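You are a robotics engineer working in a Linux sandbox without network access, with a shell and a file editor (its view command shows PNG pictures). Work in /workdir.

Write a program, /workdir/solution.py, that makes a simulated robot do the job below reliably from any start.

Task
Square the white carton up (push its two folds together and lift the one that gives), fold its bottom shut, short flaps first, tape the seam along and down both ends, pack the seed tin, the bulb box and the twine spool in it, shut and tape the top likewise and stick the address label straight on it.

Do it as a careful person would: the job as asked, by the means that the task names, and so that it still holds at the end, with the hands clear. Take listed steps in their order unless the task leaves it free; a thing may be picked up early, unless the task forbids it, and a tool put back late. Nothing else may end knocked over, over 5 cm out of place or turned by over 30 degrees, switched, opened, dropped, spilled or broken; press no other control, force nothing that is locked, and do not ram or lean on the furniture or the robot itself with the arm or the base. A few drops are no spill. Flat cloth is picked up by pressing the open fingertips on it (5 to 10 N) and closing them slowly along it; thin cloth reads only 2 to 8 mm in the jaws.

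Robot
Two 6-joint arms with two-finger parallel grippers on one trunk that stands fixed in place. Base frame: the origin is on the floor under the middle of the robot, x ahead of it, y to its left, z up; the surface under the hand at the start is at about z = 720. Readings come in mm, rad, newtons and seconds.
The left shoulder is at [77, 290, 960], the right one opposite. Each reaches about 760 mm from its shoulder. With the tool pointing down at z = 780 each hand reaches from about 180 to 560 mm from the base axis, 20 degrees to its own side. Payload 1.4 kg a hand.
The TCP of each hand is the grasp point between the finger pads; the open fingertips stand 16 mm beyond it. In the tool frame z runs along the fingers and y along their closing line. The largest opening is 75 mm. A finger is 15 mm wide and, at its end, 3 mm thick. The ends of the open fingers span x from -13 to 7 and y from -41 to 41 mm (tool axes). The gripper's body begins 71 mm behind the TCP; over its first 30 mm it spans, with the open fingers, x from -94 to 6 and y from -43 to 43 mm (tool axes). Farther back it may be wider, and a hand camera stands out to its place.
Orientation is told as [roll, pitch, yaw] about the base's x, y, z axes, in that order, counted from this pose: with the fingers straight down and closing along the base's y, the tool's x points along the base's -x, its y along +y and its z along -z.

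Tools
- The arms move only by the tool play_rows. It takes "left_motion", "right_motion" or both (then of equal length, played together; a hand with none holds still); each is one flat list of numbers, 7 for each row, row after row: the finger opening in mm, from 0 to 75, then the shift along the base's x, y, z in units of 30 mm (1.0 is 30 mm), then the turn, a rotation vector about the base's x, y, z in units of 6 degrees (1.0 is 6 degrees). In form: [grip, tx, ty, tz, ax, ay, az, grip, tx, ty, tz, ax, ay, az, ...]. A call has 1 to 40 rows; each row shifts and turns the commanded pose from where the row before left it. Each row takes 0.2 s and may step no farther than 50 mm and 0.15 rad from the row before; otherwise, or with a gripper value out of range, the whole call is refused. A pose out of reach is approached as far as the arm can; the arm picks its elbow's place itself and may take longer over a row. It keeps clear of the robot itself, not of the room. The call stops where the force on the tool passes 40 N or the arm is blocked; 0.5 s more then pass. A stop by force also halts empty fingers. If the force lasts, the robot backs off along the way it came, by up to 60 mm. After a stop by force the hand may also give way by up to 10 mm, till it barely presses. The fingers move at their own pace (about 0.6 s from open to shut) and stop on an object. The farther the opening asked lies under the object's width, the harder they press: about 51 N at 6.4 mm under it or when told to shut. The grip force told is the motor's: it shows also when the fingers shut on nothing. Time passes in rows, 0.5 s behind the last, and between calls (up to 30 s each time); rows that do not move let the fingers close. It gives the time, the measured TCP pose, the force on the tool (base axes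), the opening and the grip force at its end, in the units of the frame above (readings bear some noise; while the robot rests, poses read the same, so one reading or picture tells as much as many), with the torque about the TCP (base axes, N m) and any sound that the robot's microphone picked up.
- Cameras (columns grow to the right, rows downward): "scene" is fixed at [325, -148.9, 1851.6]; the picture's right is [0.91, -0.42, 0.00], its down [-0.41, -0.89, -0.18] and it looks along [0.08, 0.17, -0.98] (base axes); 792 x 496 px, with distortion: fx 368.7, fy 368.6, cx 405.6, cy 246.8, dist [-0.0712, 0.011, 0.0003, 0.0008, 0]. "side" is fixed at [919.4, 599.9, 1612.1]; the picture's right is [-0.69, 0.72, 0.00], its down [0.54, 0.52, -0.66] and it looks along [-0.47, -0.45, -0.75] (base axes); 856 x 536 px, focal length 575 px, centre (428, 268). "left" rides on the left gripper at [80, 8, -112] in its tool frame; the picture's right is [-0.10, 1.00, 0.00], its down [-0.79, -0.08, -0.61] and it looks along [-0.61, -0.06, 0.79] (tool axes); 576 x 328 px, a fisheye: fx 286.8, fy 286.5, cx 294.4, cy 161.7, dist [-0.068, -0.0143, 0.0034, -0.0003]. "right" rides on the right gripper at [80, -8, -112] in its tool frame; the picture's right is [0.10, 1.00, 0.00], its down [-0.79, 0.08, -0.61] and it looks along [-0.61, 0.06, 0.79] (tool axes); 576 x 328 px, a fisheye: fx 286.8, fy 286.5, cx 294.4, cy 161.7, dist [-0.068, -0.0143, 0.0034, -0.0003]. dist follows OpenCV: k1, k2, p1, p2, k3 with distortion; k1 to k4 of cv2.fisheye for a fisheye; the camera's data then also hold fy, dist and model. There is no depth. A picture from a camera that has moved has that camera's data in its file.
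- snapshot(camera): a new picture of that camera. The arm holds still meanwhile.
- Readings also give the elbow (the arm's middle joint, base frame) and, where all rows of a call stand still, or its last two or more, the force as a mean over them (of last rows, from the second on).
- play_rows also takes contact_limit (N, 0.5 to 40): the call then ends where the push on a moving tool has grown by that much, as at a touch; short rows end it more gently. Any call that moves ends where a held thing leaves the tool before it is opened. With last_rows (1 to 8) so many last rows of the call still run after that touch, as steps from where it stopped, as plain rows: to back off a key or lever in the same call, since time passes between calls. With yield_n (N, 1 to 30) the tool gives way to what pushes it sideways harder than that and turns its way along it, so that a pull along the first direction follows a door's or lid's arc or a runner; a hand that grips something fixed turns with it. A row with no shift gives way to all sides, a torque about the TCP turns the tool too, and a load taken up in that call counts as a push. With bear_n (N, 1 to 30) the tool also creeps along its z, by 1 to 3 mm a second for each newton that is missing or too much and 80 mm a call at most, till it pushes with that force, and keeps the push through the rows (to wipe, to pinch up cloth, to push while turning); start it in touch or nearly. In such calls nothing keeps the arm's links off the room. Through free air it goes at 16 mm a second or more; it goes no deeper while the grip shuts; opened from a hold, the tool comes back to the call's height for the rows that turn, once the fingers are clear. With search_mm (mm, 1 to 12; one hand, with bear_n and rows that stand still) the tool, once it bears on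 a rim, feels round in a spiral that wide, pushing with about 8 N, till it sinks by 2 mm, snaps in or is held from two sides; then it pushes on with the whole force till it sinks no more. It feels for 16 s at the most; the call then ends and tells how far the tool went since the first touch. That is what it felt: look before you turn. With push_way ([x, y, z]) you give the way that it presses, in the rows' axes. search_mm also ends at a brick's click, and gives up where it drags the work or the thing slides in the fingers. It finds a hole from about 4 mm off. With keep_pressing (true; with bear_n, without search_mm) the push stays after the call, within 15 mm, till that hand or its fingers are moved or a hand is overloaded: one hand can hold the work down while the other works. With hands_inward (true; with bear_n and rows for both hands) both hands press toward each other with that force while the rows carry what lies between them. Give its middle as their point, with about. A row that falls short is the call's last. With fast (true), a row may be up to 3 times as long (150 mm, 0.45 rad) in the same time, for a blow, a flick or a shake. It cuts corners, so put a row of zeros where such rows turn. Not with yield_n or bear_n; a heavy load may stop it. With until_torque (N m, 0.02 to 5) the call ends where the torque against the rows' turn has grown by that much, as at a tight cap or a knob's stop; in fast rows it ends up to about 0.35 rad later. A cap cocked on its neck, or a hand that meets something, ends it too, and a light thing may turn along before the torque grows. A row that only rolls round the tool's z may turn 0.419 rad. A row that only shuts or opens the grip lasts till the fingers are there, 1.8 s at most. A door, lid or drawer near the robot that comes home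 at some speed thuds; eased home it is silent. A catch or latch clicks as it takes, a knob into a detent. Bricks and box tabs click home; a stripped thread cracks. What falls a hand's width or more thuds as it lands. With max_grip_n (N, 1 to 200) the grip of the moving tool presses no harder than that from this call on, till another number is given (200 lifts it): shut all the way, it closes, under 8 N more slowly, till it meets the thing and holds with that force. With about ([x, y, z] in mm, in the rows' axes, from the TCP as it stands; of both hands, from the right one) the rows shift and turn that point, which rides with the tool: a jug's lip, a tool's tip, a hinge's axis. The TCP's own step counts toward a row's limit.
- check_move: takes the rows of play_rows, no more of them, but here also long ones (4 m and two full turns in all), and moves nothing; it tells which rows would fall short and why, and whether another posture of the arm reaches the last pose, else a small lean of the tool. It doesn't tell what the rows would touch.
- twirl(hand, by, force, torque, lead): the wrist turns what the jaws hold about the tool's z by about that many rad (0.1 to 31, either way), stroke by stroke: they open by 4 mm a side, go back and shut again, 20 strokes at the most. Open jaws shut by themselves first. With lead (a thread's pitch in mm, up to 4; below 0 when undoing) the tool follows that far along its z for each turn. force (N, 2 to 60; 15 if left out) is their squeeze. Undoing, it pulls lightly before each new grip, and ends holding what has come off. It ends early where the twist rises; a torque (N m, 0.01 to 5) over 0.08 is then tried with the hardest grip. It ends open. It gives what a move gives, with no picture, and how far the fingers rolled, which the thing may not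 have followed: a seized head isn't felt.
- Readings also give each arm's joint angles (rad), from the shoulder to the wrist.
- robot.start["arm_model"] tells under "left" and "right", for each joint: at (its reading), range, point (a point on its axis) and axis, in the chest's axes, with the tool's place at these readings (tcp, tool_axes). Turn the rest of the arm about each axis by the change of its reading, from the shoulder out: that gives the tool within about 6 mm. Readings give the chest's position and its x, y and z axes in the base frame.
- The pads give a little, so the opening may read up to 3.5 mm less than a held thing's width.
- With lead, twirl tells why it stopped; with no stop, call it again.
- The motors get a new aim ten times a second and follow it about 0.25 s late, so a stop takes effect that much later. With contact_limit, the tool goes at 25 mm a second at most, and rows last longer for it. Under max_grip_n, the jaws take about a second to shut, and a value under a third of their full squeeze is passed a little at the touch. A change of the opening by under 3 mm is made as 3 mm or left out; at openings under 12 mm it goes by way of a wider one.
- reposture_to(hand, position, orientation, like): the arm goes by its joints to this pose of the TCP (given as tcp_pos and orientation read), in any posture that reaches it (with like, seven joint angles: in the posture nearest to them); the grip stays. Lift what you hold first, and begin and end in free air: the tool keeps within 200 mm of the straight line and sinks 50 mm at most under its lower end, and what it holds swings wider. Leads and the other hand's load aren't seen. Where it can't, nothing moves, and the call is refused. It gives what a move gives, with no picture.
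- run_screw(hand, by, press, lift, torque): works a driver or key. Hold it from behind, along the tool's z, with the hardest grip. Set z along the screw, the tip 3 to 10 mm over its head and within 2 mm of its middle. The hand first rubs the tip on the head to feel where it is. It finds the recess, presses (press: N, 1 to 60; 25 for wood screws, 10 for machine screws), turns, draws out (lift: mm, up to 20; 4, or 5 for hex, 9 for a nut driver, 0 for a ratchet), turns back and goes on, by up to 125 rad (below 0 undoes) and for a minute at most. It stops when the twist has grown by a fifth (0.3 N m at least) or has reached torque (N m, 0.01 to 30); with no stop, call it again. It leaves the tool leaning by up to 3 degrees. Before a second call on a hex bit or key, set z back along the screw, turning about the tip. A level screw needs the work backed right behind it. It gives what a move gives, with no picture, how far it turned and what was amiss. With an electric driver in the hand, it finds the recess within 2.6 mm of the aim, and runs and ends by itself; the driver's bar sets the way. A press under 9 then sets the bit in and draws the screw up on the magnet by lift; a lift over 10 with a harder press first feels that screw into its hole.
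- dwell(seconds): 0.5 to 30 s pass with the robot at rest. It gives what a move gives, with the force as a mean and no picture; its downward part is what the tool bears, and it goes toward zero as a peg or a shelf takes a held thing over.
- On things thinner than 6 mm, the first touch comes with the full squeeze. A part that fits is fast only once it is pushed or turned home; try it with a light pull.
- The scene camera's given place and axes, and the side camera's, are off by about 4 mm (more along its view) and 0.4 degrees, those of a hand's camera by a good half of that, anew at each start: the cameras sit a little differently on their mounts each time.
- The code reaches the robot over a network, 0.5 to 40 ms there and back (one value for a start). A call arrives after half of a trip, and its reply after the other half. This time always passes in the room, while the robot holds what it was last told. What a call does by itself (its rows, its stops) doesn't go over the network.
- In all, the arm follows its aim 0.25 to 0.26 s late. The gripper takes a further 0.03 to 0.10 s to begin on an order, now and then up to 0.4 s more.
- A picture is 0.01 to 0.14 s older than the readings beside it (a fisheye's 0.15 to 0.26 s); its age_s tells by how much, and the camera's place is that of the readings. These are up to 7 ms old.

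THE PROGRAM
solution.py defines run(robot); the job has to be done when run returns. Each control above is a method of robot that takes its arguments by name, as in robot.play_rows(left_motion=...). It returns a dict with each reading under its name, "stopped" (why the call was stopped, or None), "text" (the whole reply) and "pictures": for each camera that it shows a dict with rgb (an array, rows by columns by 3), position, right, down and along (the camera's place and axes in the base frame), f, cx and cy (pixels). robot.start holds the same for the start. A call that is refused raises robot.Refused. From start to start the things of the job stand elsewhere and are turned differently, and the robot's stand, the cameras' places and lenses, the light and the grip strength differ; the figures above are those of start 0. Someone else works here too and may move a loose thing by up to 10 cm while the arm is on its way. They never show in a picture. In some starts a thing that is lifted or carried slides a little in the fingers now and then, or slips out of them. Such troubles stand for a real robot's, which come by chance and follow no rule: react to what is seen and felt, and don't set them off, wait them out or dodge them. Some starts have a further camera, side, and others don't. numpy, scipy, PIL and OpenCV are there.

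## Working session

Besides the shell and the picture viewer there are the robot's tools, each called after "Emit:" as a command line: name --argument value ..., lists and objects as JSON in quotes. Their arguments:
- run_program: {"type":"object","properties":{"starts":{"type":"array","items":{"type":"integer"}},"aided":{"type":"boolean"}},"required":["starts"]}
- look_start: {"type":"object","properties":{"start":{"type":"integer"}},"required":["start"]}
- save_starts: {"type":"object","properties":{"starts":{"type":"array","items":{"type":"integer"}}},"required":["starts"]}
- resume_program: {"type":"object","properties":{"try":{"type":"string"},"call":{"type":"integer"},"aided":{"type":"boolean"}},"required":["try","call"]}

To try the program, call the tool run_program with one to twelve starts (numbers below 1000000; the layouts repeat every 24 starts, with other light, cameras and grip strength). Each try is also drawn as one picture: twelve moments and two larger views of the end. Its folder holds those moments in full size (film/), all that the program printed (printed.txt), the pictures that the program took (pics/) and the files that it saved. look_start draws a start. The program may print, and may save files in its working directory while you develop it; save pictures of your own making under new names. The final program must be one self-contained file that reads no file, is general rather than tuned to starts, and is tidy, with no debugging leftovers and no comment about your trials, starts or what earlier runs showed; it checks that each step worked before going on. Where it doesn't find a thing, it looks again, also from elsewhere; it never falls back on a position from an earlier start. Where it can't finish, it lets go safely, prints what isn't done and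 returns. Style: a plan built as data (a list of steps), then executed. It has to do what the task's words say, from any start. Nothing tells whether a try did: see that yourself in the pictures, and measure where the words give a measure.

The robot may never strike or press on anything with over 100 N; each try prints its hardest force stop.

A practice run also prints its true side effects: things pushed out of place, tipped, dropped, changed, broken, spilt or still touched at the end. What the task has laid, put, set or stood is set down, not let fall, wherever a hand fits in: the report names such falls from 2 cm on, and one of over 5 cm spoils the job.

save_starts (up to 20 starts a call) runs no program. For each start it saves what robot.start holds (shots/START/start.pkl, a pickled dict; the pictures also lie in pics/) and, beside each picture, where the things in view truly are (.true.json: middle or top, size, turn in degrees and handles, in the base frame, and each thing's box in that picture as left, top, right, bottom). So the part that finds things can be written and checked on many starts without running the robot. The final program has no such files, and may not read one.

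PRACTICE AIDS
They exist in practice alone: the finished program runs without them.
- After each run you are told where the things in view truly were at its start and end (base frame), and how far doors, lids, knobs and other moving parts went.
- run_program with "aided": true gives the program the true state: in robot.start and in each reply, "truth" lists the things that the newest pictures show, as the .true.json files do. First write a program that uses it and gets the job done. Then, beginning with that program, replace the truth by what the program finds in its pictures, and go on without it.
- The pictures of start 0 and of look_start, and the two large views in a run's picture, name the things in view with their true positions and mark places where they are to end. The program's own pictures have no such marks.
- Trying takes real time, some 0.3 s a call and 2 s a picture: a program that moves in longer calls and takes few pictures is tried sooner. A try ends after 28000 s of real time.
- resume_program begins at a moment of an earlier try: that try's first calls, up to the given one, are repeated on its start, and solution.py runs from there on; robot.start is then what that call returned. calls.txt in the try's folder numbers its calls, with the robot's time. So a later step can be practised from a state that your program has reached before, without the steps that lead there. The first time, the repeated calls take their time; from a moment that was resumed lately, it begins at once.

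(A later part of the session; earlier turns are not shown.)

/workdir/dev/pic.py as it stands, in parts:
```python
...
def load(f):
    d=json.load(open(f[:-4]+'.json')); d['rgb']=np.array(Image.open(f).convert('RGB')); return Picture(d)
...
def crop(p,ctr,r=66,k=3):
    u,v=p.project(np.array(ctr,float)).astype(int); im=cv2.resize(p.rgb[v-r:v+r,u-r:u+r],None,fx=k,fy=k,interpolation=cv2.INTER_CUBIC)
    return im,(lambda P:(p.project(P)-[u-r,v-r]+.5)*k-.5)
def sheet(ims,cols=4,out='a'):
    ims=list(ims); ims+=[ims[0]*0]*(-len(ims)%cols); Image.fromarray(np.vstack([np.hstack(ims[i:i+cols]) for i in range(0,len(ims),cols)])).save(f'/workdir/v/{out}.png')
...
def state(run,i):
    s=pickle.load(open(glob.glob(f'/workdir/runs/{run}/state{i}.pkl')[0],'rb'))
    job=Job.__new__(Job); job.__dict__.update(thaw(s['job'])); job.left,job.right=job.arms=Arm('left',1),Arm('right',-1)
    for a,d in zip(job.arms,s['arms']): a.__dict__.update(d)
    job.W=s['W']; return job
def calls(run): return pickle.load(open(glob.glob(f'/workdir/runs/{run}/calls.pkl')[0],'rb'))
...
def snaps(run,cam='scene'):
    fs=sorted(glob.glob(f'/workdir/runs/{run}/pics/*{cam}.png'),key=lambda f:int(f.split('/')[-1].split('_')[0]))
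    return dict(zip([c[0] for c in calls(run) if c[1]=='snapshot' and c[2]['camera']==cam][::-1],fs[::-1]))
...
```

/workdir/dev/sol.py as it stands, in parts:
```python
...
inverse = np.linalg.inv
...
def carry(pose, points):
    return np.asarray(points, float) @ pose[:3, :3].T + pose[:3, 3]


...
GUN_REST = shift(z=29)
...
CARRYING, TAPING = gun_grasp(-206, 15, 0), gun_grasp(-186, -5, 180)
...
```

```bash
cd /workdir/dev && cat > d11.py <<'EOF'
from pic import *
import sys
for run in sys.argv[1:]:
    j=state(run,5); a=j.left; a.load=(4,carry(inverse(GUN_REST@TAPING),(-125,42,29))); out=[]; prev=None
    for n,name,k,r in calls(run):
        if name!='snapshot': last=r
        t=[t for t in r.get('truth',[]) if t['name']=='red tape gun']
        if t and n>150 and 15<last['left_width']<26 and t[0]['centre'][2]>770 and t[0]!=prev:
            a.joints=np.delete(last['left_joint angles'],2); out.append(f"{n}{name[0]}:{carry(TAPING@inverse(a.pose),carry(j.W,t[0]['centre'])).round()} g{last['left_grip_force']:.0f}"); prev=t[0]; keep=t[0]
    print(run,*out)
print(keep)
EOF
python3 d11.py 094_start{24,25,41,47,42,37}; cat > d12.py <<'EOF'
from pic import *
ims=[]
for run,ns in (('094_start41',(593,607)),('094_start25',(533,547))):
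    S=snaps(run)
    for n in ns: ims.append(crop(load(S[n]),(540,130 if n in(607,547) else 250,820),100,1.6)[0])
sheet(ims,4)
EOF
python3 d12.py
```

```text
094_start24 276p:[-140.   51.   -5.] g51 278p:[-140.   50.   -4.] g51 279p:[-140.   50.   -3.] g50 282p:[-147.   60.   -9.] g51 283p:[-146.   59.  -11.] g51 284p:[-149.   62.  -10.] g52 285p:[-146.   63.  -11.] g51 286p:[-144.   61.  -12.] g51 287p:[-144.   61.  -11.] g51 288p:[-148.   58.   -9.] g52 289p:[-150.   59.   -9.] g51 290p:[-152.   53.   -9.] g51 291p:[-149.   61.  -11.] g50 292p:[-148.   60.  -10.] g52 293p:[-150.   61.  -10.] g51 296p:[-145.   61.   -8.] g51 297p:[-147.   63.   -8.] g51 298p:[-147.   64.   -9.] g51 299p:[-144.   60.   -8.] g51 300p:[-145.   59.   -9.] g51 301p:[-148.   60.   -9.] g51 302p:[-147.   61.   -9.] g51 303p:[-146.   63.  -11.] g51 304p:[-144.   62.  -11.] g51 305p:[-144.   62.  -11.] g50 306p:[-149.   58.   -9.] g51 307p:[-150.   60.   -9.] g51 308p:[-151.   53.   -9.] g50 309p:[-149.   61.  -10.] g51 310p:[-149.   61.  -10.] g51 311p:[-141.   52.   -2.] g51 541p:[-139.   51.   -0.] g51 543p:[-139.   52.   -1.] g51 545p:[-139.   52.    0.] g51 547p:[-144.   59.   -8.] g51 548p:[-144.   59.   -8.] g51 549p:[-147.   60.   -9.] g51 550p:[-144.   63.   -9.] g51 551p:[-143.   61.  -10.] g51 552p:[-142.   60.  -10.] g51 553p:[-147.   57.   -7.] g51 554p:[-150.   59.   -6.] g51 555p:[-151.   52.   -7.] g51 556p:[-146.   59.   -8.] g51 558p:[-145.   60.   -8.] g52 560s:[-146.   60.   -8.] g52 561p:[-143.   59.   -6.] g51 562p:[-142.   62.   -5.] g51 563p:[-143.   61.   -6.] g51 564p:[-144.   58.   -6.] g51 565p:[-143.   57.   -7.] g51 566p:[-146.   58.   -7.] g51 567p:[-144.   59.   -8.] g51 568p:[-144.   62.   -9.] g51 569p:[-142.   61.   -9.] g51 570p:[-143.   61.   -9.] g51 571p:[-147.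   58.   -6.] g51 572p:[-149.   59.   -6.] g50 573p:[-150.   53.   -7.] g51 574p:[-146.   59.   -7.] g51 575p:[-147.   60.   -8.] g51 576p:[-138.   51.    1.] g51 600p:[-248.   16.  -22.] g51 601p:[-245.   21.  -22.] g51
094_start25 267p:[-141.   48.   -1.] g55 269p:[-141.   49.   -0.] g55 271p:[-140.   49.    0.] g55 273p:[-142.   57.   -5.] g55 274p:[-142.   57.   -4.] g55 275p:[-144.   58.   -4.] g56 276p:[-140.   58.   -2.] g55 277p:[-139.   57.   -3.] g55 278p:[-140.   58.   -3.] g55 279p:[-144.   54.   -2.] g56 280p:[-144.   56.   -1.] g55 281p:[-146.   51.   -3.] g55 282p:[-144.   56.   -3.] g55 283p:[-143.   57.   -3.] g56 284p:[-143.   57.   -3.] g55 285p:[-143.   57.   -3.] g55 287p:[-142.   57.   -6.] g54 288p:[-142.   61.   -6.] g55 289p:[-142.   60.   -6.] g55 290p:[-142.   55.   -6.] g55 291p:[-142.   56.   -5.] g56 292p:[-143.   58.   -5.] g55 293p:[-142.   58.   -5.] g55 294p:[-140.   59.   -3.] g55 295p:[-140.   58.   -3.] g56 296p:[-140.   58.   -3.] g55 297p:[-144.   56.   -1.] g56 298p:[-145.   55.   -1.] g55 299p:[-146.   51.   -3.] g55 300p:[-143.   58.   -4.] g55 301p:[-143.   57.   -4.] g55 302p:[-140.   49.    0.] g55 528p:[-140.   48.   -1.] g55 530p:[-139.   48.   -0.] g54 534p:[-141.   56.   -5.] g55 535p:[-142.   56.   -5.] g55 536p:[-143.   57.   -5.] g55 537p:[-141.   59.   -4.] g55 538p:[-140.   58.   -4.] g55 539p:[-140.   58.   -4.] g55 540p:[-140.   57.   -3.] g55 541p:[-141.   59.   -1.] g55 542p:[-144.   57.   -4.] g55 543p:[-141.   55.   -2.] g55 544p:[-142.   55.   -2.] g55 545p:[-141.   54.   -2.] g55 546p:[-142.   55.   -2.] g55 548p:[-139.   57.   -6.] g55 549p:[-135.   59.   -5.] g55 550p:[-136.   60.   -5.] g55 551p:[-135.   55.   -5.] g55 552p:[-135.   56.   -4.] g55 553p:[-137.   56.   -5.] g55 554p:[-136.   57.   -4.] g55 555p:[-135.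   59.   -3.] g55 556p:[-134.   58.   -4.] g56 557p:[-134.   57.   -2.] g55 558p:[-132.   57.   -4.] g56 559p:[-134.   58.   -2.] g55 560p:[-137.   59.   -4.] g55 561p:[-136.   57.   -3.] g55
094_start41 273p:[-143.   49.    3.] g60 275p:[-144.   49.    2.] g59 277p:[-144.   50.    2.] g59 279p:[-147.   56.   -2.] g61 280p:[-146.   56.   -3.] g60 281p:[-147.   57.   -3.] g60 282p:[-144.   58.   -2.] g60 283p:[-145.   57.   -2.] g60 284p:[-144.   56.   -3.] g60 285p:[-148.   54.   -1.] g60 286p:[-148.   55.   -1.] g60 287p:[-150.   50.   -2.] g60 288p:[-147.   56.   -3.] g60 289p:[-148.   56.   -2.] g60 290p:[-148.   55.   -3.] g60 293p:[-146.   57.   -4.] g60 294p:[-147.   59.   -4.] g60 295p:[-147.   60.   -4.] g60 296p:[-147.   57.   -3.] g60 297p:[-147.   56.   -4.] g59 298p:[-147.   58.   -4.] g60 299p:[-147.   58.   -3.] g60 300p:[-144.   58.   -3.] g60 301p:[-144.   57.   -3.] g60 302p:[-144.   58.   -3.] g60 303p:[-149.   54.   -0.] g60 304p:[-150.   56.   -1.] g60 305p:[-150.   51.   -2.] g60 306p:[-148.   57.   -3.] g60 307p:[-147.   56.   -3.] g60 308p:[-142.   49.   -1.] g60 588p:[-143.   51.  -27.] g60 589s:[-144.   50.  -27.] g60 590p:[-143.   49.  -26.] g60 591p:[-142.   50.  -26.] g60 592p:[-142.   50.  -27.] g60 594p:[-146.   55.  -29.] g60 595p:[-148.   54.  -29.] g59 596p:[-149.   55.  -28.] g60 597p:[-143.   59.  -29.] g60 598p:[-143.   58.  -29.] g60 599p:[-143.   57.  -29.] g60 600p:[-148.   54.  -26.] g60 601p:[-149.   55.  -27.] g60 602p:[-149.   50.  -28.] g60 603p:[-146.   55.  -29.] g60 604p:[-146.   54.  -28.] g60 605p:[-146.   54.  -29.] g60 606p:[-146.   55.  -28.] g60 608p:[-147.   54.  -29.] g60 609p:[-146.   57.  -27.] g60 610p:[-146.   56.  -28.] g60 611p:[-145.   55.  -28.] g60 612p:[-144.   56.  -28.] g60 613p:[-144.   56.  -28.] g60 614p:[-144.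   57.  -27.] g60 615p:[-142.   58.  -27.] g60 616p:[-142.   56.  -27.] g60 617p:[-141.   57.  -28.] g60 618p:[-143.   56.  -26.] g60 619p:[-145.   59.  -26.] g60 620p:[-145.   55.  -27.] g60 621p:[-147.   55.  -27.] g60 622p:[-147.   55.  -27.] g60 623p:[-135.   50.  -20.] g60 624p:[-135.   49.  -16.] g60 625p:[-131.   52.   -8.] g60
094_start47 291p:[-141.   50.    2.] g60 293p:[-141.   50.    3.] g60 295p:[-141.   50.    3.] g60 297p:[-144.   56.    2.] g60 298p:[-145.   55.    2.] g60 299p:[-145.   57.    2.] g60 300p:[-141.   58.    2.] g60 301p:[-141.   57.    1.] g60 302p:[-141.   57.    2.] g60 303p:[-145.   54.    4.] g60 304p:[-146.   57.    4.] g60 305p:[-147.   49.    3.] g60 306p:[-146.   57.    4.] g60 307p:[-145.   56.    4.] g60 308p:[-145.   56.    3.] g60 309p:[-144.   56.    4.] g60 311p:[-142.   60.    3.] g60 312p:[-142.   61.    1.] g60 313p:[-142.   62.    2.] g60 314p:[-143.   58.    2.] g60 315p:[-142.   57.    2.] g60 316p:[-144.   57.    1.] g60 317p:[-144.   58.    1.] g60 318p:[-142.   59.    2.] g59 319p:[-140.   57.    2.] g60 320p:[-141.   58.    2.] g60 321p:[-145.   54.    4.] g60 322p:[-147.   56.    5.] g60 323p:[-147.   49.    4.] g60 324p:[-145.   57.    3.] g60 325p:[-144.   57.    2.] g60 326p:[-139.   49.    4.] g60 580p:[-139.   50.    0.] g59 581s:[-140.   49.    0.] g59 582p:[-140.   50.   -0.] g60 584p:[-140.   49.   -0.] g60 586p:[-137.   53.   -1.] g60 587p:[-140.   54.   -2.] g60 588p:[-141.   55.   -2.] g60 589p:[-136.   57.   -2.] g60 590p:[-137.   56.   -2.] g60 591p:[-135.   55.   -2.] g60 592p:[-140.   54.    0.] g60 593p:[-141.   55.   -0.] g60 594p:[-140.   49.   -0.] g60 595p:[-139.   55.    0.] g60 596p:[-139.   56.   -1.] g60 597p:[-138.   55.   -1.] g60 598p:[-138.   55.   -1.] g60 600p:[-137.   57.   -2.] g60 601p:[-136.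   61.   -2.] g60 602p:[-136.   60.   -2.] g60 603p:[-137.   56.   -2.] g60 604p:[-136.   55.   -2.] g60 605p:[-138.   56.   -3.] g60 606p:[-138.   56.   -2.] g60 607p:[-136.   59.   -3.] g60 608p:[-135.   56.   -3.] g60 609p:[-137.   57.   -1.] g60 610p:[-140.   54.    1.] g59 611p:[-141.   54.    1.] g60 612p:[-139.   48.   -0.] g60 613p:[-137.   55.   -1.] g60 614p:[-138.   55.   -0.] g60 615p:[-133.   49.    1.] g60 641p:[-141.   49.   -3.] g60 643p:[-140.   49.   -3.] g60 644p:[-140.   49.   -3.] g60 646p:[-138.   57.  -10.] g60 647p:[-138.   60.  -11.] g60 648p:[-139.   61.  -11.] g60 649p:[-138.   57.  -11.] g60 650p:[-139.   56.  -11.] g60 651p:[-141.   57.  -12.] g60 652p:[-139.   57.  -11.] g60 653p:[-137.   58.  -11.] g61 654p:[-138.   57.  -11.] g59 655p:[-139.   56.   -9.] g60 656p:[-142.   54.   -8.] g59 657p:[-142.   56.   -9.] g60 658p:[-142.   48.   -9.] g60 659p:[-141.   55.  -10.] g60 660p:[-141.   55.   -9.] g60 661p:[-135.   49.   -9.] g60 689p:[-250.   18.  -23.] g60 690p:[-247.   17.  -25.] g60
094_start42 287p:[-142.   48.   -1.] g58 289p:[-141.   49.    0.] g58 291p:[-142.   48.    0.] g58 293p:[-142.   57.   -0.] g58 294p:[-142.   56.   -1.] g58 295p:[-144.   59.   -1.] g58 296p:[-141.   59.   -0.] g58 297p:[-140.   58.    0.] g58 298p:[-141.   57.    1.] g58 299p:[-144.   54.    3.] g58 300p:[-145.   56.    2.] g58 301p:[-146.   50.    1.] g58 302p:[-144.   57.    1.] g58 303p:[-144.   56.    1.] g58 305p:[-144.   57.    1.] g57 307p:[-142.   58.   -1.] g58 308p:[-142.   59.   -3.] g58 309p:[-142.   60.   -1.] g58 310p:[-141.   57.   -2.] g58 311p:[-141.   56.   -1.] g58 312p:[-143.   58.   -2.] g58 313p:[-143.   58.   -1.] g58 314p:[-141.   59.   -0.] g58 315p:[-141.   58.    1.] g58 316p:[-141.   58.   -0.] g58 317p:[-145.   55.    3.] g58 318p:[-146.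   56.    2.] g58 319p:[-146.   50.    1.] g58 320p:[-144.   58.    1.] g58 321p:[-144.   57.    1.] g58 322p:[-140.   49.    1.] g58 572p:[-143.   49.   -1.] g58 573s:[-143.   49.   -1.] g58 574p:[-144.   49.   -1.] g58 578p:[-143.   53.   -2.] g59 579p:[-145.   54.   -2.] g58 580p:[-146.   56.   -2.] g58 581p:[-143.   57.   -2.] g58 582p:[-143.   57.   -2.] g58 583p:[-142.   55.   -2.] g58 584p:[-147.   54.   -0.] g58 585p:[-147.   56.   -0.] g58 586p:[-146.   50.   -1.] g58 587p:[-145.   56.   -1.] g58 588p:[-146.   55.   -0.] g58 589p:[-145.   55.   -1.] g58 590p:[-145.   55.   -1.] g58 592p:[-143.   57.   -3.] g58 593p:[-143.   60.   -4.] g58 594p:[-143.   60.   -4.] g58 595p:[-143.   56.   -4.] g58 596p:[-142.   55.   -3.] g58 597p:[-145.   56.   -4.] g58 598p:[-144.   58.   -3.] g58 599p:[-143.   58.   -2.] g58 600p:[-143.   57.   -2.] g58 601p:[-142.   56.   -2.] g58 602p:[-146.   54.    0.] g58 603p:[-148.   55.    0.] g58 604p:[-147.   50.   -1.] g58 605p:[-145.   55.    0.] g58 606p:[-145.   55.   -1.] g58 607p:[-142.   48.   -1.] g58 631p:[-242.   19.  -23.] g58 632p:[-241.   19.  -24.] g58
094_start37 318p:[-146.   48.    1.] g56 320p:[-145.   47.    0.] g56 321p:[-145.   47.    0.] g56 322p:[-145.   47.    1.] g56 324p:[-145.   56.    0.] g56 325p:[-146.   56.   -1.] g56 326p:[-148.   59.   -0.] g56 327p:[-143.   60.    1.] g56 328p:[-144.   58.    1.] g56 329p:[-144.   59.    1.] g56 330p:[-147.   55.    3.] g56 331p:[-148.   57.    3.] g56 332p:[-149.   50.    1.] g56 333p:[-148.   57.    1.] g56 334p:[-147.   57.    1.] g56 335p:[-148.   56.    2.] g56 338p:[-145.   57.   -3.] g56 339p:[-146.   59.   -3.] g56 340p:[-146.   60.   -3.] g56 341p:[-145.   56.   -3.] g56 342p:[-145.   56.   -2.] g56 343p:[-147.   58.   -2.] g56 344p:[-146.   58.   -1.] g56 345p:[-145.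   60.    1.] g56 346p:[-144.   59.    1.] g56 347p:[-144.   58.    1.] g56 348p:[-148.   56.    3.] g56 349p:[-149.   57.    3.] g56 350p:[-148.   50.    2.] g57 351p:[-148.   57.    2.] g56 352p:[-147.   56.    2.] g56 353p:[-142.   46.    1.] g56
{'name': 'red tape gun', 'centre': [484.0, 471.0, 811.0], 'size': [307.0, 125.0, 58.0], 'yaw': -46.0, 'tilt': 0, 'foot_top_z': [781.0, 840.0], 'handles': [[406.0, 526.0, 811.0]]}
```

View /workdir/v/a.png

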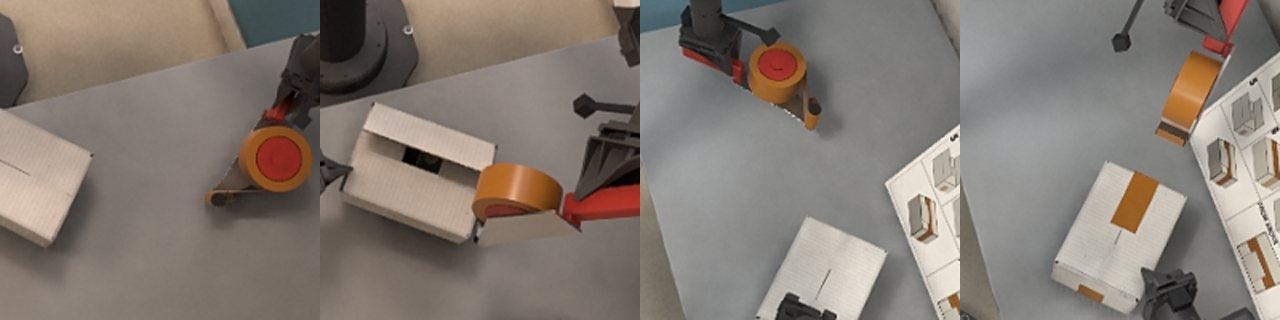

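```bash
cd /workdir; wc -l dev/src/*
```

```text
  107 dev/src/00_head.py
   60 dev/src/10_camera.py
  101 dev/src/15_shapes.py
  391 dev/src/20_arm.py
  126 dev/src/30_flat.py
  121 dev/src/35_things.py
  141 dev/src/40_carton.py
   99 dev/src/50_job.py
  761 dev/src/55_steps.py
 1907 total
```

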